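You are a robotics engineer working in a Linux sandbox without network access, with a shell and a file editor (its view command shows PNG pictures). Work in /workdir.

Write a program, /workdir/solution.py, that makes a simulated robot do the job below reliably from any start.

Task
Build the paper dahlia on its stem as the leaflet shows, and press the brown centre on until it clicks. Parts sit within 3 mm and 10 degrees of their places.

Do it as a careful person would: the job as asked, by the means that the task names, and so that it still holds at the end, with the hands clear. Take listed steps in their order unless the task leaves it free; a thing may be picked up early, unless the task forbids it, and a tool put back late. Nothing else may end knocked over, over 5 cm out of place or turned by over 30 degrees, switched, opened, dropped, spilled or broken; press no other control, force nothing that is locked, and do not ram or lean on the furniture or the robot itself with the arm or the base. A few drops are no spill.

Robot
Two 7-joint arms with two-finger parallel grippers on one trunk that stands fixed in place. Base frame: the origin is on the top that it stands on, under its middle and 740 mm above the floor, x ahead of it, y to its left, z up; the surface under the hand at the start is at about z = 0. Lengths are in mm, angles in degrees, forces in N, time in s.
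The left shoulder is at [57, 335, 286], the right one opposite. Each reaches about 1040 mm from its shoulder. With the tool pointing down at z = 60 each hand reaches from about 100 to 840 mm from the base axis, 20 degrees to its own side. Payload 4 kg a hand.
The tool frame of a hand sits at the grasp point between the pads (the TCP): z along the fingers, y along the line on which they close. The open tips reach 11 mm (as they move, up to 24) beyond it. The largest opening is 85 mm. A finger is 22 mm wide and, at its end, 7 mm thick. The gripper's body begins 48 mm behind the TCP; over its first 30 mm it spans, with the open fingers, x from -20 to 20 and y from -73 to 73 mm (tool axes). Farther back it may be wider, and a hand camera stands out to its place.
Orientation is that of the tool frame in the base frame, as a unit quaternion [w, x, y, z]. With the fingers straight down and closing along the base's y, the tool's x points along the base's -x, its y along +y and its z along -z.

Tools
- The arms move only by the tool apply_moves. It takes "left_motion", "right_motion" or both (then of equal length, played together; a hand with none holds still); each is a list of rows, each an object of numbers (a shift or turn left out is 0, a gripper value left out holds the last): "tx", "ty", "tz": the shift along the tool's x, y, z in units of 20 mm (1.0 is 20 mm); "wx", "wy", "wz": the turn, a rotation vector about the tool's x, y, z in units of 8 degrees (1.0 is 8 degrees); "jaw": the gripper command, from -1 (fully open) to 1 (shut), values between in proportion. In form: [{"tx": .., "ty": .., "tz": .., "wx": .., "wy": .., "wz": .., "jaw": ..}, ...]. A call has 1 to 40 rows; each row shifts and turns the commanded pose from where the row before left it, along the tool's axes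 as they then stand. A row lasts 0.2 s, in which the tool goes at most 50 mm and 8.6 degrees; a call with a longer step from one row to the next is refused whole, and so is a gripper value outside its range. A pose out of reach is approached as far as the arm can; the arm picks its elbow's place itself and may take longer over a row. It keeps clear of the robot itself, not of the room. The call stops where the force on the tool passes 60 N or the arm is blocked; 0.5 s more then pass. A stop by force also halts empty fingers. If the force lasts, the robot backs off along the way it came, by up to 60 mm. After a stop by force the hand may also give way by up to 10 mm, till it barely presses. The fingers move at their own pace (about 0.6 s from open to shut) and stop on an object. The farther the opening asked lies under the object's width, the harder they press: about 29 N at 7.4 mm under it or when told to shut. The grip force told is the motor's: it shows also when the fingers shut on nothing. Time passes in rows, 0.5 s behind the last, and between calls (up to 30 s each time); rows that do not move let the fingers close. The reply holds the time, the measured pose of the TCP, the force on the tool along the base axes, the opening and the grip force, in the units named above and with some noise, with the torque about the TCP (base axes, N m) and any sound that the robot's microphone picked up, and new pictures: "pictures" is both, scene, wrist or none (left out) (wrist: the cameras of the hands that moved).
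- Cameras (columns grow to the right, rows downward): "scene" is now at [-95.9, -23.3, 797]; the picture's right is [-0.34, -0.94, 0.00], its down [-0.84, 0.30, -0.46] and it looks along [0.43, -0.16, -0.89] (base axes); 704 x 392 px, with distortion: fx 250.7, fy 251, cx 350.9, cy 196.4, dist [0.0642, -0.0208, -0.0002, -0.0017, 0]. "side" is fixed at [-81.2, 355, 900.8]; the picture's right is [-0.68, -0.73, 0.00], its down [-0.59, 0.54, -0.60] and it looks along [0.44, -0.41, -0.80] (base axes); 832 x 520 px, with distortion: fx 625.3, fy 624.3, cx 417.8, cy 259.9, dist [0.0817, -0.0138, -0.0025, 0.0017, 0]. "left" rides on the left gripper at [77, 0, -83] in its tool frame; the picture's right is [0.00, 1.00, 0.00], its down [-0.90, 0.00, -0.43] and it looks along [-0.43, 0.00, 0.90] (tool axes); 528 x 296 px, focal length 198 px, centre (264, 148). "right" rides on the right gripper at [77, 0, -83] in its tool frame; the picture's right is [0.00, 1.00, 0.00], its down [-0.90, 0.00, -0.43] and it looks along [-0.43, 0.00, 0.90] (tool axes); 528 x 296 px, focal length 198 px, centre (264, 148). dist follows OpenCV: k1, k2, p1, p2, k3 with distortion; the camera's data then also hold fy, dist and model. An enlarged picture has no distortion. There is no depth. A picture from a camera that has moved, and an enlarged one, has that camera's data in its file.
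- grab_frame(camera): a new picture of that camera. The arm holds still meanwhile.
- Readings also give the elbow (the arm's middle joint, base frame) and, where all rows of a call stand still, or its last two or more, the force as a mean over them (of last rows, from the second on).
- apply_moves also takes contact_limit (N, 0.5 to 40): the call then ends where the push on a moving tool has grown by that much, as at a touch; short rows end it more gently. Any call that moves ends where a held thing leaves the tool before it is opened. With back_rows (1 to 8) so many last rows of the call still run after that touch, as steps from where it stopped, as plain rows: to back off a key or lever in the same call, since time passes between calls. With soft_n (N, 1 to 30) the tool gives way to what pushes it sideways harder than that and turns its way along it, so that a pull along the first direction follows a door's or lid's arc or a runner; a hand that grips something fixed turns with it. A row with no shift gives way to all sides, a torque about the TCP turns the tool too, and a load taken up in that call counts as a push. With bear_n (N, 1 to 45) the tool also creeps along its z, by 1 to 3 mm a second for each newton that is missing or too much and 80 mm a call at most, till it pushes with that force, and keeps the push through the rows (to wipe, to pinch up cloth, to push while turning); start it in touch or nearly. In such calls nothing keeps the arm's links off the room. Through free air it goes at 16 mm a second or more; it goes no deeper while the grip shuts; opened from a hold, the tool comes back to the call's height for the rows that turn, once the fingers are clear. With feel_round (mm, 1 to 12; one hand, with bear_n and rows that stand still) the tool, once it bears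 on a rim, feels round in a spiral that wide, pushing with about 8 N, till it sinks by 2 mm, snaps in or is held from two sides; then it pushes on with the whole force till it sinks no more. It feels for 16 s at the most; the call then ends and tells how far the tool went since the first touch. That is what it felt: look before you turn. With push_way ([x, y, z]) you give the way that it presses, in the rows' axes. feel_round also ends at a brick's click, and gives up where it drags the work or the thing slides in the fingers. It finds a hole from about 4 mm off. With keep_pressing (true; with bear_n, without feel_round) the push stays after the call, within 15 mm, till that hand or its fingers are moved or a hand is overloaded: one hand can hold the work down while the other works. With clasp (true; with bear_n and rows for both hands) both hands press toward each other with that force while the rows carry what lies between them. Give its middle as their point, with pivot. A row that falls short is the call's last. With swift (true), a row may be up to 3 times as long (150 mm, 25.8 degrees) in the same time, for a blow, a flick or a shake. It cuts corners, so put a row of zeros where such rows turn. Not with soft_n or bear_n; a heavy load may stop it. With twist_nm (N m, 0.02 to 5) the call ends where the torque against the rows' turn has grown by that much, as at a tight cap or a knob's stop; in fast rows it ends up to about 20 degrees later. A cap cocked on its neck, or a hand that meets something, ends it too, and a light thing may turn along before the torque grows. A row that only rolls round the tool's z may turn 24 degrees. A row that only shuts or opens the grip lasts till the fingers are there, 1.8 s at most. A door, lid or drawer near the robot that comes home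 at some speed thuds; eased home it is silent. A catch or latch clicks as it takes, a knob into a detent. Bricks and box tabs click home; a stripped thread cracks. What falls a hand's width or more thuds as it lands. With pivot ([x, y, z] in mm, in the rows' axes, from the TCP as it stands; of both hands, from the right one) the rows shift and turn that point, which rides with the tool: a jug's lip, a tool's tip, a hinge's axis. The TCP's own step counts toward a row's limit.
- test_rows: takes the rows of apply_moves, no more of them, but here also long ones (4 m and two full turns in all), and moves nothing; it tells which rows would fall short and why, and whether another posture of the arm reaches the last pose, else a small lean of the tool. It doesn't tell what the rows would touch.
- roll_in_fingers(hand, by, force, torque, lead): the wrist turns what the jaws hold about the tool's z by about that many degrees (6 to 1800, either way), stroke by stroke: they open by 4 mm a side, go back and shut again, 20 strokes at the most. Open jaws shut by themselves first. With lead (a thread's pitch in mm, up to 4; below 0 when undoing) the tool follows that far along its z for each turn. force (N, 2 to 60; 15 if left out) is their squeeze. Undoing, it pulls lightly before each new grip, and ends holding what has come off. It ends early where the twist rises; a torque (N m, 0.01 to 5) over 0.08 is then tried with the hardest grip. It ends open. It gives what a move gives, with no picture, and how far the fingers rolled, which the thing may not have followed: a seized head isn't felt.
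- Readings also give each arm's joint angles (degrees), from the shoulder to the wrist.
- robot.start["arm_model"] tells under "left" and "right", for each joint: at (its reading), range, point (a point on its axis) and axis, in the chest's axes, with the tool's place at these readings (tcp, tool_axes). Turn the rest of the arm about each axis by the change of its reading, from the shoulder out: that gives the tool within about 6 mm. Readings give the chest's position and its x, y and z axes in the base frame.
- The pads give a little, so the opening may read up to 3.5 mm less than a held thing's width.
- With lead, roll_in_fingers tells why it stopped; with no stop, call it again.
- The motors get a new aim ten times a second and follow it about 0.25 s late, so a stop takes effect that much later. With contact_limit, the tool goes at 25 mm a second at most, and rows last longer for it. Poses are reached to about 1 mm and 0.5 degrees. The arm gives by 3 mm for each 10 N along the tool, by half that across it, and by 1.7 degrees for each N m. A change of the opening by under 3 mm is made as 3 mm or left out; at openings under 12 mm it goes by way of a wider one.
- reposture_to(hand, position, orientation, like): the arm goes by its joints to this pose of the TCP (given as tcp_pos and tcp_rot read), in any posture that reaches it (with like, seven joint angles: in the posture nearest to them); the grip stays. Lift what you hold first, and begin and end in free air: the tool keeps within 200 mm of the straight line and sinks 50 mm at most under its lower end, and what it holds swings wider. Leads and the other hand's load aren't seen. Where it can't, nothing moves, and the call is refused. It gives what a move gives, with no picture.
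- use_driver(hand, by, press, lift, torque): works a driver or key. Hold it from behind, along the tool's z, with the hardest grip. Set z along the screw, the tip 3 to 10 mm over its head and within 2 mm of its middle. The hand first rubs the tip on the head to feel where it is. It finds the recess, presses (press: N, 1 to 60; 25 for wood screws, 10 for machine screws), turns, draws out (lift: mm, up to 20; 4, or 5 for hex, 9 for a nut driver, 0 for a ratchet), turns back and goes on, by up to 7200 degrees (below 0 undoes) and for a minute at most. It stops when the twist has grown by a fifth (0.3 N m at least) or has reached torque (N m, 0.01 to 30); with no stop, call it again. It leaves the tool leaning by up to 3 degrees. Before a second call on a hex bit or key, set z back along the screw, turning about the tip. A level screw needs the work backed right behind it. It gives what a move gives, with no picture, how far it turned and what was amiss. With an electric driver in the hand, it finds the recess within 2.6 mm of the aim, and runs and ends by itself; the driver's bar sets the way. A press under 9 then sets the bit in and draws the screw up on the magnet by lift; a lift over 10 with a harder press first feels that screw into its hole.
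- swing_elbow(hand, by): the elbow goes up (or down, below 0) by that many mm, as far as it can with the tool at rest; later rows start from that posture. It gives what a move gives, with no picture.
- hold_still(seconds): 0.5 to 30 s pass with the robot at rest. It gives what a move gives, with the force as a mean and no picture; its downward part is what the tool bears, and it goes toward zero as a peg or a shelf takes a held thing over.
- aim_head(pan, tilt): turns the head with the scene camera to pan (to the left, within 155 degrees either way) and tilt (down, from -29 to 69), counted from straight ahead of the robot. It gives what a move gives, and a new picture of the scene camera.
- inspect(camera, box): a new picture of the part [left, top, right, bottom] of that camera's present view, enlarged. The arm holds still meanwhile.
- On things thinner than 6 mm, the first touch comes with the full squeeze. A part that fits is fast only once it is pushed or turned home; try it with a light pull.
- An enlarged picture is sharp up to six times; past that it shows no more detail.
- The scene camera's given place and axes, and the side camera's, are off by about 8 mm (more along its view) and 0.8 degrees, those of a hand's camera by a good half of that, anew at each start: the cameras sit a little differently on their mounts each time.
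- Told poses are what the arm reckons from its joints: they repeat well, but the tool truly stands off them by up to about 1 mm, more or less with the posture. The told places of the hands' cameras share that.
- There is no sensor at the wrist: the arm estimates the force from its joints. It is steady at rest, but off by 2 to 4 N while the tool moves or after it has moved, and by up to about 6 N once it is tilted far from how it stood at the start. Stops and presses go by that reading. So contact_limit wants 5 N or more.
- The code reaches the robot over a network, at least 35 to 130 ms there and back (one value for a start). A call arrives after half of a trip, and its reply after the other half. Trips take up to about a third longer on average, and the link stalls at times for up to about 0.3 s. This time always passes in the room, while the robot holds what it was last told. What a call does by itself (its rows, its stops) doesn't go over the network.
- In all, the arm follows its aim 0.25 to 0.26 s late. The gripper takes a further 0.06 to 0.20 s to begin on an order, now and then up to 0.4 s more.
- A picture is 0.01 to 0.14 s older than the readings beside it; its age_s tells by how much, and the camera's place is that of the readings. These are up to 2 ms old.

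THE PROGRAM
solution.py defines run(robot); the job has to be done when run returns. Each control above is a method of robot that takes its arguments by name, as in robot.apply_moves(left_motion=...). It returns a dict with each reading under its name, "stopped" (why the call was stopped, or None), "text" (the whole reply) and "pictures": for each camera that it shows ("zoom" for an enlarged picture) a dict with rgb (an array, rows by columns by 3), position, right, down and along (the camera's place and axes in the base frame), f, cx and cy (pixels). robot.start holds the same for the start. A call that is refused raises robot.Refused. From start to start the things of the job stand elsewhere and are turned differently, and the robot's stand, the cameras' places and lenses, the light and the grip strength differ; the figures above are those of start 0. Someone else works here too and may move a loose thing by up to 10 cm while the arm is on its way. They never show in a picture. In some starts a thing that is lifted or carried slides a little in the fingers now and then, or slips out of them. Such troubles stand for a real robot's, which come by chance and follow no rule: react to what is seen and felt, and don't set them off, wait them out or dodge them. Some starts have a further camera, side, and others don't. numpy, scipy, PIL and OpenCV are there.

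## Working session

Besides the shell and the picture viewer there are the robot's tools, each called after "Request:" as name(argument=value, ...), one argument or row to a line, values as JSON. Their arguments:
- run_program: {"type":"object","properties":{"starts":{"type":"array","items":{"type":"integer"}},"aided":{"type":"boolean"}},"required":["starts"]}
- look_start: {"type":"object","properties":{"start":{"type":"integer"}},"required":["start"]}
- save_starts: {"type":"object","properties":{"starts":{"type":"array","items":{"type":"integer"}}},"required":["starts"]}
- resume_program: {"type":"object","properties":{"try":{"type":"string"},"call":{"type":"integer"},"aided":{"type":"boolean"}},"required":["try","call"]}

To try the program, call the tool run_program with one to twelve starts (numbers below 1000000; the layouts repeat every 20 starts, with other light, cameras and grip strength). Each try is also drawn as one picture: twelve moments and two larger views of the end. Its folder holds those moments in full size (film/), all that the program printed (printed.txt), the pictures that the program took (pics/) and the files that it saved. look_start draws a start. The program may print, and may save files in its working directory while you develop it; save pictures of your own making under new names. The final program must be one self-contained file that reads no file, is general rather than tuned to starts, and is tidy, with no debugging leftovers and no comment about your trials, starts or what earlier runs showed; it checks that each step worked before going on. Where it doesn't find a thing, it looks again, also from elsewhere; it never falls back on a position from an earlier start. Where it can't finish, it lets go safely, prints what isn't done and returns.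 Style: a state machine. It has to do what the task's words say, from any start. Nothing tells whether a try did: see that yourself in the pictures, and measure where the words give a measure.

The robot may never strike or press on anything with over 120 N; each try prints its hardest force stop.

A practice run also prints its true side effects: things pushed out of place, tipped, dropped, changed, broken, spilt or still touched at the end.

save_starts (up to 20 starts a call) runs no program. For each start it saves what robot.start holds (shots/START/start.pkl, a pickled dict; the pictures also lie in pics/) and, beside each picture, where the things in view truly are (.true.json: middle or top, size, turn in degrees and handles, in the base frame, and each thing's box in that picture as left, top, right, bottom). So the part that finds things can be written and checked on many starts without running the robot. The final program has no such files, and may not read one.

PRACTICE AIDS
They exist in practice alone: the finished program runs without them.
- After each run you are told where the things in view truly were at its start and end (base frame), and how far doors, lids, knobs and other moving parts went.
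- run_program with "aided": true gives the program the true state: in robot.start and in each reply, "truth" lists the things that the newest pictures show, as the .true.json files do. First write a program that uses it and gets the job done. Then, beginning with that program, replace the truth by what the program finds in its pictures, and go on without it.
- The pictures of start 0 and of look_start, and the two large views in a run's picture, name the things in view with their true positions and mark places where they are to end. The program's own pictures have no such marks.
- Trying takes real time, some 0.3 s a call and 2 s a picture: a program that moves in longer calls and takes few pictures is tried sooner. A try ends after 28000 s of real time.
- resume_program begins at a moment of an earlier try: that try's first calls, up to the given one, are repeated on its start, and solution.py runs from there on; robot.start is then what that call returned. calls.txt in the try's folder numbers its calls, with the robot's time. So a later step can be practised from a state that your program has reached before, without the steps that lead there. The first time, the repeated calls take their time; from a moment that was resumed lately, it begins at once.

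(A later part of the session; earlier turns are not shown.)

```bash
cd /workdir && ls && wc -l src/* && cat build.sh && cat src/a_geometry.py src/b_vision.py
```

```text
a.txt
b.txt
build.sh
cal.py
chk.py
col.py
ctrl_calyx.npy
ctrl_large.npy
ctrl_largest.npy
ctrl_medium.npy
ctrl_small.npy
ctrl_stamen.npy
hub.py
lib0.py
lib1.py
main.py
mont.py
pics
runs
shape.py
shape2.py
shape3.py
shape_calyx.npy
shape_large.npy
shape_largest.npy
shape_medium.npy
shape_small.npy
shape_stamen.npy
shots
solution.py
src
start0
t_cap.py
t_dim.py
t_loc.py
t_room.py
tab.py
vis.py
  214 src/a_geometry.py
  298 src/b_vision.py
  133 src/c_room.py
  156 src/d_arm.py
   74 src/dev.py
  467 src/e_job.py
 1342 total
cd /workdir; cat src/a_geometry.py src/b_vision.py src/c_room.py src/d_arm.py src/e_job.py > main.py
if [ "$1" = final ]; then cp main.py solution.py; else cat main.py src/dev.py "$@" > solution.py; fi
"""Builds the paper dahlia on its stem and presses the brown centre on.

The head camera finds the things on the table. The hand cameras, calibrated on the stem, measure
each part where it lies, in the fingers and on the stem, by matching a model of its shape.
Lengths are in mm, angles in degrees, forces in N.
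"""
from dataclasses import dataclass
from enum import Enum, auto
from itertools import product

import cv2
import numpy as np
from scipy.optimize import least_squares

# ---------------------------------------------------------------------------------------------
# Geometry
# ---------------------------------------------------------------------------------------------

UP = np.array([0.0, 0.0, 1.0])
FINGERS_DOWN = np.diag([-1.0, 1.0, -1.0])


def norm(vectors):
    return np.linalg.norm(vectors, axis=-1)


def unit(vectors):
    return vectors / np.maximum(norm(vectors), 1e-9)[..., None]


def wrap(angle, period=360.0):
    return (angle + period / 2) % period - period / 2


def bearing(vector):
    return np.degrees(np.arctan2(vector[1], vector[0]))


def turn(x, y, z):
    """The rotation matrix of a rotation vector."""
    return cv2.Rodrigues(np.radians([x, y, z]))[0]


def turn_vector(matrix):
    return np.degrees(cv2.Rodrigues(matrix)[0].ravel())


def lean_to(axis):
    """The rotation vector that takes the vertical to this axis by the shortest way."""
    hinge = np.cross(UP, axis) + [1e-7, 0, 0]
    return unit(hinge) * np.degrees(np.arctan2(norm(hinge), axis[2]))


def circle(radius, height, count):
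    angles = np.arange(count) * 2 * np.pi / count
    return np.stack([radius * np.cos(angles), radius * np.sin(angles), np.full(count, height)], 1)


def solid(profile, count=32):
    """Points on a body of revolution, given as (radius, height) pairs."""
    return np.vstack([circle(radius, height, count) for radius, height in profile])


class Pose:
    """A place and three axes. Calling it maps points from its own frame to the outer one."""

    def __init__(self, at=(0, 0, 0), axes=np.eye(3)):
        self.at, self.axes = np.array(at, float), axes

    def __call__(self, points):
        return np.asarray(points) @ self.axes.T + self.at

    def __matmul__(self, other):
        return Pose(self(other.at), self.axes @ other.axes)

    def inverse(self):
        return Pose(-self.at @ self.axes, self.axes.T)

    def shifted(self, shift):
        return Pose(self.at + shift, self.axes)

    def raised_to(self, height):
        return Pose([*self.at[:2], height], self.axes)

    def spun(self, angle):
        return Pose(self.at, self.axes @ turn(0, 0, angle))

    def nudged(self, step):
        """Shifted by the first three numbers and turned by the last three, in the outer axes."""
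        return Pose(self.at + step[:3], turn(*step[3:]) @ self.axes)

    @property
    def axis(self):
        return self.axes[:, 2]

    @property
    def tilt(self):
        return norm(lean_to(self.axis))

    @property
    def yaw(self):
        return bearing((turn(*-lean_to(self.axis)) @ self.axes)[:, 0])


# ---------------------------------------------------------------------------------------------
# The kit
# ---------------------------------------------------------------------------------------------

MAT_TOP = 9.0
STAND_FOOT = ((52, 0), (52, 28))
COLLAR_RADIUS, COLLAR_TOP = 12.0, 85.0
PIN_TOP = 155.0
PIN = ((3, COLLAR_TOP), (3, PIN_TOP - 3), (1.5, PIN_TOP))
LEAVES = np.array(list(product((-69, 69), (-20, 20), (42, 72)))) @ turn(0, 0, 22).T
HUB_HEIGHT, HOLE_RADIUS = 10.0, 3.2
HUB = ((10, 0), (10, HUB_HEIGHT))
CAP = ((11.9, 0.4), (11.9, 20.8), (9, 25.5))
LEAFLET_HEIGHT, LEAFLET_SLOPE = 265.0, 0.52


def petal_ring(fold, length, slopes, half_widths, cup, short=None):
    """The four-cornered faces of a ring of petals, with a long petal along x.

    slopes and half_widths run from a petal's root to its tip, and cup says how far its edges curl
    up. With short (share of the length, rise at the root, extra slope), a shorter petal stands
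    between each two long ones.
    """
    steps = length * np.array([0.2, 0.2, 0.15, 0.15, 0.15, 0.15])
    width = np.array(half_widths)
    curl = cup * width ** 2 / width.max()
    kinds = []
    for share, rise, steeper in [(1, 0, 0)] + ([short] if short else []):
        slope = np.radians(np.add(slopes, steeper))
        out = 8.5 + np.append(0, np.cumsum(share * steps * np.cos(slope)))
        up = 1.5 + rise + np.append(0, np.cumsum(share * steps * np.sin(slope)))
        bend = np.interp(np.arange(7), np.arange(6) + 0.5, slope)
        edge = np.stack([out - curl * np.sin(bend), width, up + curl * np.cos(bend)], 1)
        kinds.append(np.stack([edge, np.stack([out, 0 * out, up], 1), edge * [1, -1, 1]], 1))
    petals = kinds * fold
    mesh = np.array([petal @ turn(0, 0, 360 * k / len(petals)).T for k, petal in enumerate(petals)])
    corners = [mesh[:, :-1, :-1], mesh[:, 1:, :-1], mesh[:, 1:, 1:], mesh[:, :-1, 1:]]
    return np.stack(corners, 3).reshape(-1, 4, 3)


@dataclass
class Colour:
    hue: tuple
    saturation: tuple


@dataclass
class Grip:
    """How a part is held: the pads close on its axis at the height pinch and reach bite beyond."""
    width: float
    pinch: float
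    bite: float
    opened: float
    shut: float


@dataclass(eq=False)
class Part:
    """A part's frame has its origin under the middle of its core and its z along the hole."""
    name: str
    colour: Colour
    fold: int
    faces: np.ndarray
    core: tuple
    grip: Grip

    def __post_init__(self):
        self.points = np.vstack([self.faces.reshape(-1, 3), solid(self.core)])
        self.radius = norm(self.points[:, :2]).max()
        self.height = self.points[:, 2].max()
        self.middle = UP * self.height / 2
        self.period = 360 / self.fold
        self.is_ring = len(self.faces) > 0


def hub_grip(bite):
    return Grip(width=20, pinch=8, bite=bite, opened=25, shut=10)


LEAF_GREEN = Colour((68, 128), (0.42, 1))
MAT_GREEN = Colour((135, 185), (0.18, 0.8))

CALYX = Part('calyx', LEAF_GREEN, 6,
             petal_ring(6, 47.8, (4, 3, 1, 1, 10, 1), (3.6, 4.1, 5.7, 8.6, 10.9, 6.9, 1.1), 0.17),
             HUB, hub_grip(4))
LARGEST = Part('largest petal ring', Colour((312, 344), (0.6, 1)), 7,
               petal_ring(7, 72.7, (1, 4, 11, 8, 16, 12), (3.7, 5.9, 8.4, 13.1, 14.7, 8, 0.6),
                          0.14, (0.92, 0.75, 0.8)),
               HUB, hub_grip(3.8))
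LARGE = Part('large petal ring', Colour((345, 366), (0.72, 1)), 7,
             petal_ring(7, 64.4, (0, 5, 19, 22, 37, 26), (3.5, 5.3, 8.4, 13.7, 13.6, 7.3, 0.9),
                        0.15, (0.93, 0.7, 1.5)),
             HUB, hub_grip(3))
MEDIUM = Part('medium petal ring', Colour((5, 30), (0.55, 1)), 6,
              petal_ring(6, 57, (8, 8, 31, 47, 51, 42), (2.6, 5.1, 8.2, 15, 11.5, 6.4, 1),
                         0.11, (0.94, 0.2, 2.6)),
              HUB, hub_grip(2.5))
SMALL = Part('small petal ring', Colour((335, 378), (0.17, 0.68)), 6,
             petal_ring(6, 52.6, (2, 11, 44, 65, 80, 64), (3.1, 4.3, 6.6, 10.7, 9.4, 5.5, 1.1),
                        0.4, (0.97, -0.2, 3.8)),
             HUB, hub_grip(2.5))
STAMENS = Part('stamen ring', Colour((33, 62), (0.5, 1)), 10,
               petal_ring(10, 31.3, (-5, 43, 57, 76, 83, 82), (2, 2, 2.6, 3.1, 2.9, 2, 1),
                          0.38, (0.98, 0.2, 4.6)),
               HUB, Grip(width=48, pinch=20, bite=8, opened=60, shut=45))
CENTRE = Part('brown centre', Colour((2, 36), (0.5, 1)), 360, np.zeros((0, 4, 3)),
              CAP, Grip(width=24, pinch=20, bite=6, opened=36, shut=15))

LEAFLET_ORDER = (CALYX, LARGEST, LARGE, MEDIUM, SMALL, STAMENS, CENTRE)


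# ---------------------------------------------------------------------------------------------
# Seeing
# ---------------------------------------------------------------------------------------------

def sample(image, pixels):
    spots = pixels.reshape(len(pixels), -1, 2).astype(np.float32)
    values = cv2.remap(image, spots, None, cv2.INTER_LINEAR, borderMode=cv2.BORDER_REPLICATE)
    return values.reshape(pixels.shape[:-1] + image.shape[2:])


def coloured(hsv, colour):
    """Where a picture has this colour, leaving out the faint tint that it casts into shadows."""
    hue, saturation, value = np.moveaxis(hsv, -1, 0)
    mask = (hue - colour.hue[0]) % 360 < colour.hue[1] - colour.hue[0]
    mask &= (saturation > colour.saturation[0]) & (saturation <= colour.saturation[1])
    chroma = saturation * value
    mask &= chroma > 0.025
    return mask & (chroma > 0.14 * np.percentile(chroma[mask], 75)) if mask.any() else mask


class View:
    """A picture with its camera. mount corrects the told camera pose; hidden bodies are ignored."""

    def __init__(self, picture, mount=np.zeros(6), hidden=()):
        self.image = cv2.GaussianBlur(np.asarray(picture['rgb'], np.float32), (0, 0), 0.8)
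        self.hsv = cv2.cvtColor(self.image / 255, cv2.COLOR_RGB2HSV)
        self.size = np.array(self.image.shape[1::-1])
        self.focal = np.array([picture['f'], picture.get('fy', picture['f'])], float)
        self.middle = np.array([picture['cx'], picture['cy']]) - 0.5
        axes = np.stack([picture['right'], picture['down'], picture['along']], 1)
        self.told = Pose(picture['position'], axes)
        self.remount(mount)
        self.usable = 1 - self.draw(hulls=hidden)

    def remount(self, mount):
        self.camera = self.told @ Pose(mount[:3], turn(*mount[3:]))

    def project(self, points):
        seen = (points - self.camera.at) @ self.camera.axes
        return self.middle + self.focal * seen[..., :2] / np.maximum(seen[..., 2:], 1)

    def ray(self, pixel):
        return self.camera.axes @ unit(np.append((pixel - self.middle) / self.focal, 1))

    def scale(self, point):
        """Pixels for each mm at this point."""
        return self.focal[0] / max((point - self.camera.at) @ self.camera.axis, 1)

    def shows(self, pixels):
        inside = ((pixels > 2) & (pixels < self.size - 3)).all(-1)
        return inside & (sample(self.usable, pixels) > 0.5)

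    def draw(self, faces=(), hulls=(), shrink=1):
        """The mask that these faces and convex bodies cover."""
        def corners(points):
            pixels = (self.project(points) + 0.5) / shrink - 0.5
            return np.round(16 * np.clip(pixels, -3e4, 3e4)).astype(np.int32)

        mask = np.zeros(self.size[::-1] // shrink, np.uint8)
        for face in corners(faces) if len(faces) else ():
            cv2.fillConvexPoly(mask, face, 1, shift=4)
        for body in hulls:
            cv2.fillConvexPoly(mask, cv2.convexHull(corners(body)), 1, shift=4)
        return mask.astype(np.float32)

    def contrast(self, pixels, normals, offsets):
        """The colour step across an edge and the brightness, at each offset along its normal."""
        across = normals[:, None, None]
        along = across[..., ::-1] * [-1, 1] * np.arange(-3, 4, 1.5)[:, None]
        spots = pixels[:, None, None] + offsets[:, None, None] * across + along
        ahead = sample(self.image, spots + 0.75 * across).mean(2)
        behind = sample(self.image, spots - 0.75 * across).mean(2)
        return norm(ahead - behind), norm(ahead + behind) / 2

    def find_edges(self, pixels, normals, reach):
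        """For each pixel: how far along its normal the likeliest edge lies, and how sure it is."""
        offsets = np.arange(-np.ceil(reach) - 1, np.ceil(reach) + 1.1, 0.5)
        step, brightness = self.contrast(pixels, normals, offsets)
        peaks = (step[:, 1:-1] >= step[:, :-2]) & (step[:, 1:-1] > step[:, 2:])
        strength = np.pad(peaks, ((0, 0), (1, 1))) * step / (brightness + 40)
        best = (np.sqrt(strength) * np.exp(-0.5 * (offsets / reach) ** 2)).argmax(1)
        each = np.arange(len(best))
        before, at, after = (step[each, best + k] for k in (-1, 0, 1))
        between = 0.25 * (before - after) / np.minimum(before - 2 * at + after, -1e-9)
        sureness = np.clip((strength[each, best] - 0.008) / 0.04, 0, 1) * self.shows(pixels)
        return offsets[best] + np.clip(between, -0.5, 0.5), sureness


class Silhouettes:
    """Compares a part's model with the patches of its colour in some views."""

    def __init__(self, part, views, shrink=1):
        def shrunk(view, mask):
            size = tuple(int(side) for side in view.size // shrink)
            return cv2.resize(mask.astype(np.float32), size, interpolation=cv2.INTER_AREA)

        self.part, self.views, self.shrink = part, views, shrink
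        self.core = solid(part.core)
        self.masks = [shrunk(view, coloured(view.hsv, part.colour)) for view in views]
        self.usable = [shrunk(view, view.usable) for view in views]

    def drawn(self, pose):
        faces, core = pose(self.part.faces), pose(self.core)
        return [view.draw(faces, [core], self.shrink) for view in self.views]

    def misfit(self, pose, blur):
        """The difference between model and pictures, blurred by that many pixels."""
        skip = max(1, int(blur))
        return np.concatenate([
            cv2.GaussianBlur((drawn - mask) * usable, (0, 0), blur)[::skip, ::skip].ravel()
            for drawn, mask, usable in zip(self.drawn(pose), self.masks, self.usable)])

    def fit(self, pose, blurs, give):
        """Gauss-Newton steps on the pose; give is how far each coordinate is likely to be off."""
        pixel = self.shrink / np.mean([view.scale(pose.at) for view in self.views])
        centred, back = pose @ Pose(self.part.middle), Pose(-self.part.middle)
        total = np.zeros(6)
        for blur in blurs:
            def misfit(step):
                return self.misfit(centred.nudged(total + step) @ back, blur)

            probe = 0.5 * blur * pixel * np.repeat([1, np.degrees(1 / self.part.radius)], 3)
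            error = misfit(np.zeros(6))
            slopes = np.stack([(misfit(step) - misfit(-step)) / 2 for step in np.diag(probe)], 1)
            weighted = slopes.T / (1 + (error / 0.5) ** 2)
            pull = 0.5 * (probe / give) ** 2
            total -= probe * np.linalg.solve(weighted @ slopes + np.diag(pull + 1e-3),
                                             weighted @ error + pull * total / probe)
        return centred.nudged(total) @ back

    def cost(self, pose):
        return np.sum(self.misfit(pose, 1) ** 2)

    def best_spin(self, pose):
        count = 12 if self.part.is_ring else 1
        return min((pose.spun(self.part.period * k / count) for k in range(count)), key=self.cost)

    def overlap(self, pose):
        """Intersection over union in the worst view, not counting colour far from the model."""
        shares = []
        for view, drawn, mask, usable in zip(self.views, self.drawn(pose), self.masks, self.usable):
            margin = int(12 * view.scale(pose.at) / self.shrink) | 1
            near = cv2.dilate(drawn, np.ones((margin, margin))) * usable
            shares.append((drawn * mask * near).sum() / ((np.maximum(drawn, mask) * near).sum() + 1))
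        return min(shares)


def rim_edge(view, pose, radius, height, count):
    """Model points on a circle, with the edge's normals in the picture."""
    points = circle(radius, height, count)
    pixels = view.project(pose(points))
    return points, unit(np.roll(pixels, -1, 0) - np.roll(pixels, 1, 0))[:, ::-1] * [1, -1]


def hull_edge(view, pose, profile, count):
    """Model points on the outline of a body of revolution, with its normals in the picture."""
    points = solid(profile, 96)
    pixels = view.project(pose(points))
    order = cv2.convexHull(pixels.astype(np.float32), returnPoints=False)[:, 0]
    order = np.append(order, order[0])
    sides = np.diff(pixels[order], axis=0)
    run = np.append(0, np.cumsum(norm(sides)))
    at = (np.arange(count) + 0.5) * run[-1] / count
    spread = np.stack([np.interp(at, run, points[order, k]) for k in range(3)], 1)
    return spread, unit(sides[np.searchsorted(run, at) - 1])[:, ::-1] * [1, -1]


def joined(*edges):
    return tuple(np.vstack(column) for column in zip(*edges))


def stand_edges(view, pose):
    return joined(hull_edge(view, pose, PIN, 90), hull_edge(view, pose, STAND_FOOT, 70),
                  rim_edge(view, pose, COLLAR_RADIUS, COLLAR_TOP, 40))


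def hub_edges(view, pose):
    return joined(rim_edge(view, pose, *HUB[-1], 60), rim_edge(view, pose, HOLE_RADIUS, HUB_HEIGHT, 40))


def cap_edges(view, pose):
    return joined(hull_edge(view, pose, CAP, 80), rim_edge(view, pose, *CAP[-1], 50))


def fit_edges(views, edges, place, give, reaches):
    """Fits the numbers from which place(numbers, view) makes a pose to the edges in the views.

    Returns them with the share of the model's edge that was found where it belongs.
    """
    def offsets(numbers):
        return np.concatenate([
            ((view.project(place(numbers, view)(points)) * normals).sum(1) - seen) / spread
            for view, (points, normals, seen, spread) in zip(views, matches)])

    def residuals(numbers):
        error = offsets(numbers)
        return np.append(np.sign(error) * np.sqrt(weights * np.log1p(error ** 2)), numbers / give)

    numbers = np.zeros(len(give))
    for reach in reaches:
        matches, weights, shown = [], [], 0
        for view in views:
            pose = place(numbers, view)
            points, normals = edges(view, pose)
            pixels = view.project(pose(points))
            span = max(reach * view.scale(pose(points.mean(0))), 1.5)
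            offset, sureness = view.find_edges(pixels, normals, span)
            matches.append((points, normals, (pixels * normals).sum(1) + offset, max(0.3 * span, 0.5)))
            weights = np.append(weights, sureness)
            shown += view.shows(pixels).sum()
        numbers = least_squares(residuals, numbers, x_scale=give, max_nfev=8).x
    return numbers, ((np.abs(offsets(numbers)) < 2) & (weights > 0.3)).sum() / max(shown, 1)


def fit_pose(views, edges, pose, give, reaches):
    step, share = fit_edges(views, edges, lambda step, _: pose.nudged(step), np.array(give), reaches)
    return pose.nudged(step), share


def scan_edges(view, edges, pose, span, pitch):
    """The level shift of the pose, within span, at which the model's edges have most contrast."""
    points, normals = edges(view, pose)
    line = np.arange(-span, span + 0.01, pitch)
    shifts = np.array(list(product(line, line, [0])))
    pixels = view.project(pose(points) + shifts[:, None])
    gap = max(1, 0.7 * pitch * view.scale(pose.at))
    image = cv2.GaussianBlur(view.image, (0, 0), gap)
    ahead, behind = sample(image, pixels + gap * normals), sample(image, pixels - gap * normals)
    step = norm(ahead - behind) / (norm(ahead + behind) / 2 + 40)
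    return pose.shifted(shifts[(np.minimum(step, 0.25) * view.shows(pixels)).sum(1).argmax()])


def calibrate(views, rough):
    """Finds a hand camera's mount and the stand's place that agree with all its views of it."""
    marks = np.vstack([circle(10, COLLAR_TOP, 4), circle(50, 28, 4), [UP * PIN_TOP] * 4])
    seen = []
    for view in views:
        near = scan_edges(view, stand_edges, rough, 20, 1.5)
        pose, _ = fit_pose([view], stand_edges, near, (5, 5, 4, 0.6, 0.6, 0.1), (3, 2, 1, 0.5))
        seen.append(view.project(pose(marks)))

    def place(numbers, view):
        view.remount(numbers[:6])
        return rough.shifted([*numbers[6:], 0])

    def mark_errors(numbers):
        poses = [place(numbers, view) for view in views]
        return np.ravel([view.project(pose(marks)) for view, pose in zip(views, poses)]) - np.ravel(seen)

    first = least_squares(mark_errors, np.zeros(8), loss='soft_l1').x
    rest, share = fit_edges(views, stand_edges, lambda rest, view: place(first + rest, view),
                            np.array([5, 5, 5, 0.5, 0.5, 0.5, 5, 5]), (1.5, 1, 0.5, 0.3))
    return (first + rest)[:6], place(first + rest, views[0]), share


def locate(part, views, near):
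    """The pose of a part that lies somehow near this point, and how well its model fits."""
    rough, fine = Silhouettes(part, views, 4), Silhouettes(part, views, 2)
    lines, sums = np.eye(3) * 1e-3, near * 1e-3
    for view in views:
        mask = coloured(view.hsv, part.colour).astype(np.uint8)
        size = int(4 * view.scale(near)) | 1
        _, _, stats, middles = cv2.connectedComponentsWithStats(
            cv2.morphologyEx(mask, cv2.MORPH_CLOSE, np.ones((size, size))))
        if len(middles) < 2:
            return Pose(near), 0
        appeal = stats[1:, cv2.CC_STAT_AREA] / (100 + norm(middles[1:] - view.project(near)))
        ray = view.ray(middles[1 + appeal.argmax()])
        across = np.eye(3) - np.outer(ray, ray)
        lines, sums = lines + across, sums + across @ view.camera.at
    middle = np.linalg.solve(lines, sums)

    if part.is_ring:
        leans = [(0, 0), (180, 0), *product([30], range(0, 360, 60)), *product([140], range(0, 360, 90))]
    else:
        leans = [(0, 0), (180, 0), *product([90], range(0, 360, 45))]
    give = np.array([20, 20, 20, 30, 30, 30])
    poses = [Pose(middle, turn(0, 0, way) @ turn(lean, 0, 0)) @ Pose(-part.middle) for lean, way in leans]
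    poses = [rough.best_spin(rough.fit(pose, (5, 4, 3, 3), give)) for pose in poses]
    poses = [fine.best_spin(rough.fit(pose, (2, 1.5, 1), give)) for pose in sorted(poses, key=rough.cost)[:5]]
    poses = [fine.fit(pose, (2, 1.5, 1), give) for pose in poses]
    return refine(part, views, min(poses, key=fine.cost), give)


def refine(part, views, pose, give):
    """Matches a nearly right pose at full sharpness, and the pose that looks most like it."""
    sharp, blurs = Silhouettes(part, views), (3, 2, 1.5)
    if part.is_ring:
        twins = pose, pose.spun(part.period / 2)
        pose = min((sharp.fit(twin, blurs, give) for twin in twins), key=sharp.cost)
    else:
        twins = pose, pose @ Pose(2 * part.middle, turn(180, 0, 0))
        fits = [fit_pose(views, cap_edges, sharp.fit(twin, blurs, give), np.minimum(give, 6),
                         (2, 1.5, 1, 0.5, 0.3)) for twin in twins]
        pose, _ = max(fits, key=lambda fit: fit[1])
    return pose, sharp.overlap(pose)
```

```bash
cd /workdir && cat src/c_room.py src/d_arm.py
```

```text
# ---------------------------------------------------------------------------------------------
# The table
# ---------------------------------------------------------------------------------------------

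class Setback(Exception):
    """A step has not worked."""


class TopView:
    """A view redrawn as a map of the table."""

    PITCH = 2.0
    GRID = np.stack(np.meshgrid(np.arange(40, 700, PITCH), np.arange(-640, 640, PITCH), MAT_TOP,
                                indexing='ij'), -1)[:, :, 0]

    def __init__(self, view):
        pixels = view.project(self.GRID)
        self.shown = view.shows(pixels)
        self.hsv = cv2.cvtColor(sample(view.image, pixels) / 255, cv2.COLOR_RGB2HSV)
        self.whiteness = self.hsv[..., 2] * (1 - self.hsv[..., 1])

    def patches(self, mask, gap, speck):
        """The points of each patch, largest first, with gaps closed and specks removed."""
        def disc(size):
            return cv2.getStructuringElement(cv2.MORPH_ELLIPSE, (int(size / self.PITCH) | 1,) * 2)

        mask = cv2.morphologyEx((mask & self.shown).astype(np.uint8), cv2.MORPH_CLOSE, disc(gap))
        count, labels = cv2.connectedComponents(cv2.morphologyEx(mask, cv2.MORPH_OPEN, disc(speck)))
        return sorted((self.GRID[labels == k] for k in range(1, count)), key=len, reverse=True)

    def whiteness_near(self, point):
        return np.percentile(self.whiteness[norm(self.GRID - point) < 55], 85)

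    def sightings(self, part):
        """The places where this part may lie, the likeliest first."""
        def oddness(patch):
            return abs(np.log(len(patch) * self.PITCH ** 2 / (2.8 * part.radius ** 2)))

        patches = self.patches(coloured(self.hsv, part.colour), gap=0.4 * part.radius, speck=10)
        return [patch.mean(0) + part.middle for patch in sorted(patches, key=oddness) if oddness(patch) < 1.6]


class Room:
    """Where the mat, the stand, the leaflet and the parts are."""

    ROBOT_POSTS = (((57, 335), 50, 0, 335), ((57, -335), 50, 0, 335), ((0, 0), 60, 0, 800))

    def __init__(self, view):
        top = TopView(view)
        self.mat, self.mat_reach = self.find_mat(top)
        self.stand = self.find_stand(top, view)
        self.leaflet, self.leaflet_reach = self.find_leaflet(top)
        self.built, self.loose = [], {}

    @staticmethod
    def find_mat(top):
        patches = top.patches(coloured(top.hsv, MAT_GREEN), gap=20, speck=30)
        if not patches:
            raise Setback('the mat is not in sight')
        middle, sides, angle = cv2.minAreaRect(patches[0][:, :2].astype(np.float32))
        to_the_right = wrap(angle + 90 * (sides[1] > sides[0]) + 90, 180) - 90
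        return Pose([*middle, MAT_TOP]).spun(to_the_right), np.sort(sides)[::-1] / 2

    def find_stand(self, top, view):
        """The stand is the green thing over a pale foot. It stands square on the mat."""
        greens = [patch.mean(0) for patch in top.patches(coloured(top.hsv, LEAF_GREEN), 30, 10)]
        greens = [point for point in greens if self.mat_margin(point) > 0]
        leaves = max(greens, key=top.whiteness_near, default=None)
        if leaves is None or top.whiteness_near(leaves) < 1.3 * np.median(top.whiteness):
            raise Setback('the stand is not in sight')
        ray = leaves - view.camera.at
        under = leaves + ray * [1, 1, 0] * LEAVES[:, 2].mean() / ray[2]
        return scan_edges(view, stand_edges, Pose(under, self.mat.axes), 30, 2)

    def find_leaflet(self, top):
        """The pose of the middle of the leaflet's lower edge, and half its width."""
        level = (top.whiteness_near(self.stand.at) + np.median(top.whiteness)) / 2
        paper = (top.whiteness > level) & (top.hsv[..., 1] < 0.3) & (top.GRID[..., 0] > self.stand.at[0] + 100)
        patches = top.patches(paper, gap=30, speck=20)
        if not patches:
            raise Setback('the leaflet is not in sight')
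        sheet = patches[0]
        sides = sheet[sheet[:, 0] < sheet[:, 0].min() + 40, 1]
        lanes = np.unique(sides)[10:-10]
        fronts = np.array([sheet[sheet[:, 1] == lane, 0].min() for lane in lanes])
        half = len(lanes) // 2
        slope = np.median((fronts[-half:] - fronts[:half]) / (lanes[-half:] - lanes[:half]))
        middle = [np.median(fronts - slope * (lanes - lanes.mean())), lanes.mean(), 0]
        return Pose(middle).spun(-np.degrees(np.arctan(slope))), np.ptp(sides) / 2

    def move_stand_to(self, place):
        """Corrects the map by the stand's place as the hand cameras have measured it."""
        shift = place - self.stand.at
        self.stand, self.mat, self.leaflet = (pose.shifted(shift) for pose in (self.stand, self.mat, self.leaflet))

    def mat_margin(self, point):
        return (self.mat_reach - np.abs(self.mat.inverse()(point)[:2])).min()

    def seat(self, part):
        return self.stand.shifted(UP * (COLLAR_TOP + HUB_HEIGHT * LEAFLET_ORDER.index(part)))

    def flower_radius(self):
        return max([norm(LEAVES[:, :2]).max()] + [part.radius for part in self.built])

    def leaflet_body(self):
        corners = product((-self.leaflet_reach - 10, self.leaflet_reach + 10), (0, LEAFLET_HEIGHT + 10))
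        return self.leaflet([(LEAFLET_SLOPE * height, side, height) for side, height in corners])

    def flower_bodies(self):
        stem = solid(((COLLAR_RADIUS, 0), (COLLAR_RADIUS, COLLAR_TOP), (5, PIN_TOP)))
        parts = [self.seat(part)(1.08 * part.points) for part in self.built]
        return [self.stand(stem), self.stand(LEAVES)] + parts

    def clearance(self, centres, radii, flower=True):
        """The least gap between these balls and what stands on the table or belongs to the robot."""
        posts = list(self.ROBOT_POSTS)
        posts += [(point[:2], part.radius + 5, 0, MAT_TOP + part.height) for part, point in self.loose.items()]
        if flower:
            axis, floor = self.stand.at[:2], self.stand.at[2]
            posts += [(axis, 68, 0, floor + LEAVES[:, 2].max()), (axis, COLLAR_RADIUS, 0, floor + PIN_TOP)]
            posts += [(axis, part.radius, self.seat(part).at[2], self.seat(part).at[2] + part.height)
                      for part in self.built]
        gaps = []
        for axis, radius, low, high in posts:
            aside = np.maximum(norm(centres[..., :2] - axis) - radius, 0)
            gaps.append(np.hypot(aside, centres[..., 2] - np.clip(centres[..., 2], low, high)))
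        x, y, z = np.moveaxis(self.leaflet.inverse()(centres), -1, 0)
        outside = [(LEAFLET_SLOPE * z - x) / np.hypot(1, LEAFLET_SLOPE), np.abs(y) - self.leaflet_reach,
                   z - LEAFLET_HEIGHT]
        gaps.append(norm(np.maximum(np.stack(outside, -1), 0)))
        return (np.min(gaps, 0) - radii).min(-1)


# ---------------------------------------------------------------------------------------------
# The arms
#
# A hand's pose has its origin at the TCP, z towards the wrist and y along the closing line.
# ---------------------------------------------------------------------------------------------

WIDE_OPEN = 85.0
TRAVEL_HEIGHT = 230.0
WRIST = np.array([0, 0, 309.4])
WRIST_RANGE = (252.0, 724.0)
HAND_CAMERA = Pose((-77, 0, 83), turn(0, 154.5, 0) @ turn(0, 0, 90))
HAND_FOCAL, HAND_PICTURE = 198.0, np.array([528, 296])
HAND_BALLS = np.array([(0, -40, 62, 26), (0, 40, 62, 26), (-82, -10, 92, 25), (-82, 10, 92, 25),
                       (-55, -25, 175, 30), (-55, 25, 175, 30), *product([0], [0], range(110, 340, 45), [48])])


def finger_length(opening):
    """How far the fingertips reach beyond the TCP."""
    return np.interp(opening, (19, 25, 40, 55, 70, 85), (24, 23.8, 22.6, 20, 16.2, 10.8))


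def finger_bodies(opening):
    """Convex bodies around the fingers and their links."""
    tip, pad = -finger_length(opening), opening / 2
    finger = [(12, pad, tip - 1), (12, pad + 9, tip - 1), (10, pad + 17, tip + 6),
              (13, pad, tip + 40), (15, pad + 26, tip + 40)]
    links = [(20, pad, tip + 34), (20, pad + 26, tip + 34), (22, 5, 62), (22, 0.45 * pad + 58, 50)]
    return [np.vstack([np.multiply(body, (front, side, 1)) for front in (1, -1)])
            for body in (finger, links) for side in (1, -1)]


class Arm:
    def __init__(self, robot, side):
        self.robot, self.side = robot, side
        self.sign = 1 if side == 'left' else -1
        self.shoulder = np.array([57, 335 * self.sign, 286])
        self.rest = Pose((400, 500 * self.sign, 420)).spun(70 * self.sign)
        self.mount = np.zeros(6)
        self.sounds = ''
        self.note(robot.start)

    def note(self, reply):
        w, *vector = reply[f'{self.side}_tcp_rot']
        angle = np.degrees(2 * np.arctan2(norm(vector), w))
        self.pose = Pose(reply[f'{self.side}_tcp_pos'], turn(*angle * unit(np.array(vector))) @ FINGERS_DOWN)
        self.opening = reply[f'{self.side}_width']
        self.last_joint = reply[f'{self.side}_joint angles'][-1]
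        self.sounds += str(reply.get('heard', ''))

    def heading(self, pose):
        return bearing(pose(WRIST) - self.shoulder)

    def winding(self, pose):
        """How far the wrist is rolled from the end of its range: 0 to 360."""
        return self.sign * (pose.yaw - self.heading(pose)) % 360

    def wound(self, at, winding):
        """The upright hand at this place, with the wrist rolled that far."""
        return Pose(at).spun(self.heading(Pose(at)) + self.sign * winding)

    def slack(self, pose):
        """How far the wrist is from being too near the shoulder or too far from it."""
        distance = norm(pose(WRIST) - self.shoulder)
        return min(distance - WRIST_RANGE[0], WRIST_RANGE[1] - distance)

    def rows(self, goals, step, angle):
        """Rows that lead through the goals and roll the wrist the way that its range allows."""
        here, rows = self.pose, []
        guess = self.heading(here) + self.sign * (180 - self.last_joint)
        yaw = guess + wrap(here.yaw - guess)
        for goal in goals:
            roll = wrap(goal.yaw - yaw)
            if abs(roll) > 30:
                roll = self.heading(goal) + self.sign * self.winding(goal) - yaw
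            start, lean, shift = here.at, lean_to(here.axis), goal.at - here.at
            tip = lean_to(goal.axis) - lean
            count = int(max(norm(shift) / step, (abs(roll) + norm(tip)) / angle)) + 1
            for share in np.arange(1, count + 1) / count:
                there = Pose(start + share * shift, turn(*lean + share * tip)).spun(yaw + share * roll)
                change = here.inverse() @ there
                numbers = [*FINGERS_DOWN @ change.at / 20, *FINGERS_DOWN @ turn_vector(change.axes) / 8]
                rows.append(dict(zip(('tx', 'ty', 'tz', 'wx', 'wy', 'wz'), map(float, numbers))))
                here = there
            yaw += roll
        return rows

    def play(self, rows, **limits):
        """Returns why the rows were stopped, or None."""
        for first in range(0, len(rows), 40):
            reply = self.robot.apply_moves(**{f'{self.side}_motion': rows[first:first + 40]}, **limits)
            self.note(reply)
            if reply['stopped']:
                return reply['stopped']
        return None

    def reaches(self, *goals):
        reply = self.robot.test_rows(**{f'{self.side}_motion': self.rows(goals, 150, 40)})
        return 'short' not in reply['text']

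    def go(self, *goals, step=45):
        stopped = self.play(self.rows(goals, step, 8))
        if stopped:
            raise Setback(f'the {self.side} arm was stopped: {stopped}')
        if norm(goals[-1].at - self.pose.at) > 25:
            raise Setback(f'the {self.side} arm fell short')

    def travel(self, goal, step=45):
        """Goes to a goal at travel height or above, rising to that height first."""
        rise = [self.pose.raised_to(TRAVEL_HEIGHT)] if self.pose.at[2] < TRAVEL_HEIGHT - 10 else []
        self.go(*rise, goal, step=step)

    def park(self):
        if norm(self.pose.at - self.rest.at) > 30:
            self.travel(self.rest)

    def settle(self, goal):
        """Creeps up on a nearby goal, against the friction of the joints."""
        for _ in range(6):
            error = goal.at - self.pose.at
            if norm(error) < 0.45 and norm(turn_vector(goal.axes @ self.pose.axes.T)) < 0.6:
                return
            self.go(goal.shifted(-0.25 * error * (norm(error) < 2)), step=10)

    def feel(self, shift, limit=6):
        """Shifts the hand gently and returns how much of the way a touch has left undone."""
        goal, way, left = self.pose.shifted(shift), unit(shift), np.inf
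        for _ in range(4):
            stopped = self.play(self.rows([goal], 2, 2), contact_limit=limit)
            before, left = left, (goal.at - self.pose.at) @ way
            if not stopped or left < 2.5 or before - left < 1:
                break
            self.go(self.pose.shifted(-3 * way))
        return left

    def set_opening(self, opening):
        if abs(opening - self.opening) > 2:
            self.play([{'jaw': float(1 - 2 * opening / WIDE_OPEN)}])

    def holds(self, part):
        return part.grip.shut + 1.2 < self.opening < part.grip.width + 3

    def look(self, point=None, radius=None, hidden=()):
        """A view from the hand's camera, enlarged around the point if there is one."""
        self.note(self.robot.hold_still(seconds=0.5))
        if point is None:
            picture = self.robot.grab_frame(camera=self.side)['pictures'][self.side]
        else:
            x, y, depth = (self.pose @ HAND_CAMERA).inverse()(point)
            middle = np.clip(HAND_PICTURE / 2 + HAND_FOCAL * np.array([x, y]) / depth, 0, HAND_PICTURE)
            half = max(HAND_FOCAL * radius / depth, 25)
            box = np.clip([middle - half, middle + half], 0, HAND_PICTURE).round().astype(int)
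            picture = self.robot.inspect(camera=self.side, box=box.ravel().tolist())['pictures']['zoom']
        fingers = [self.pose(body) for body in finger_bodies(self.opening)]
        return View(picture, self.mount, [*hidden, *fingers])
```

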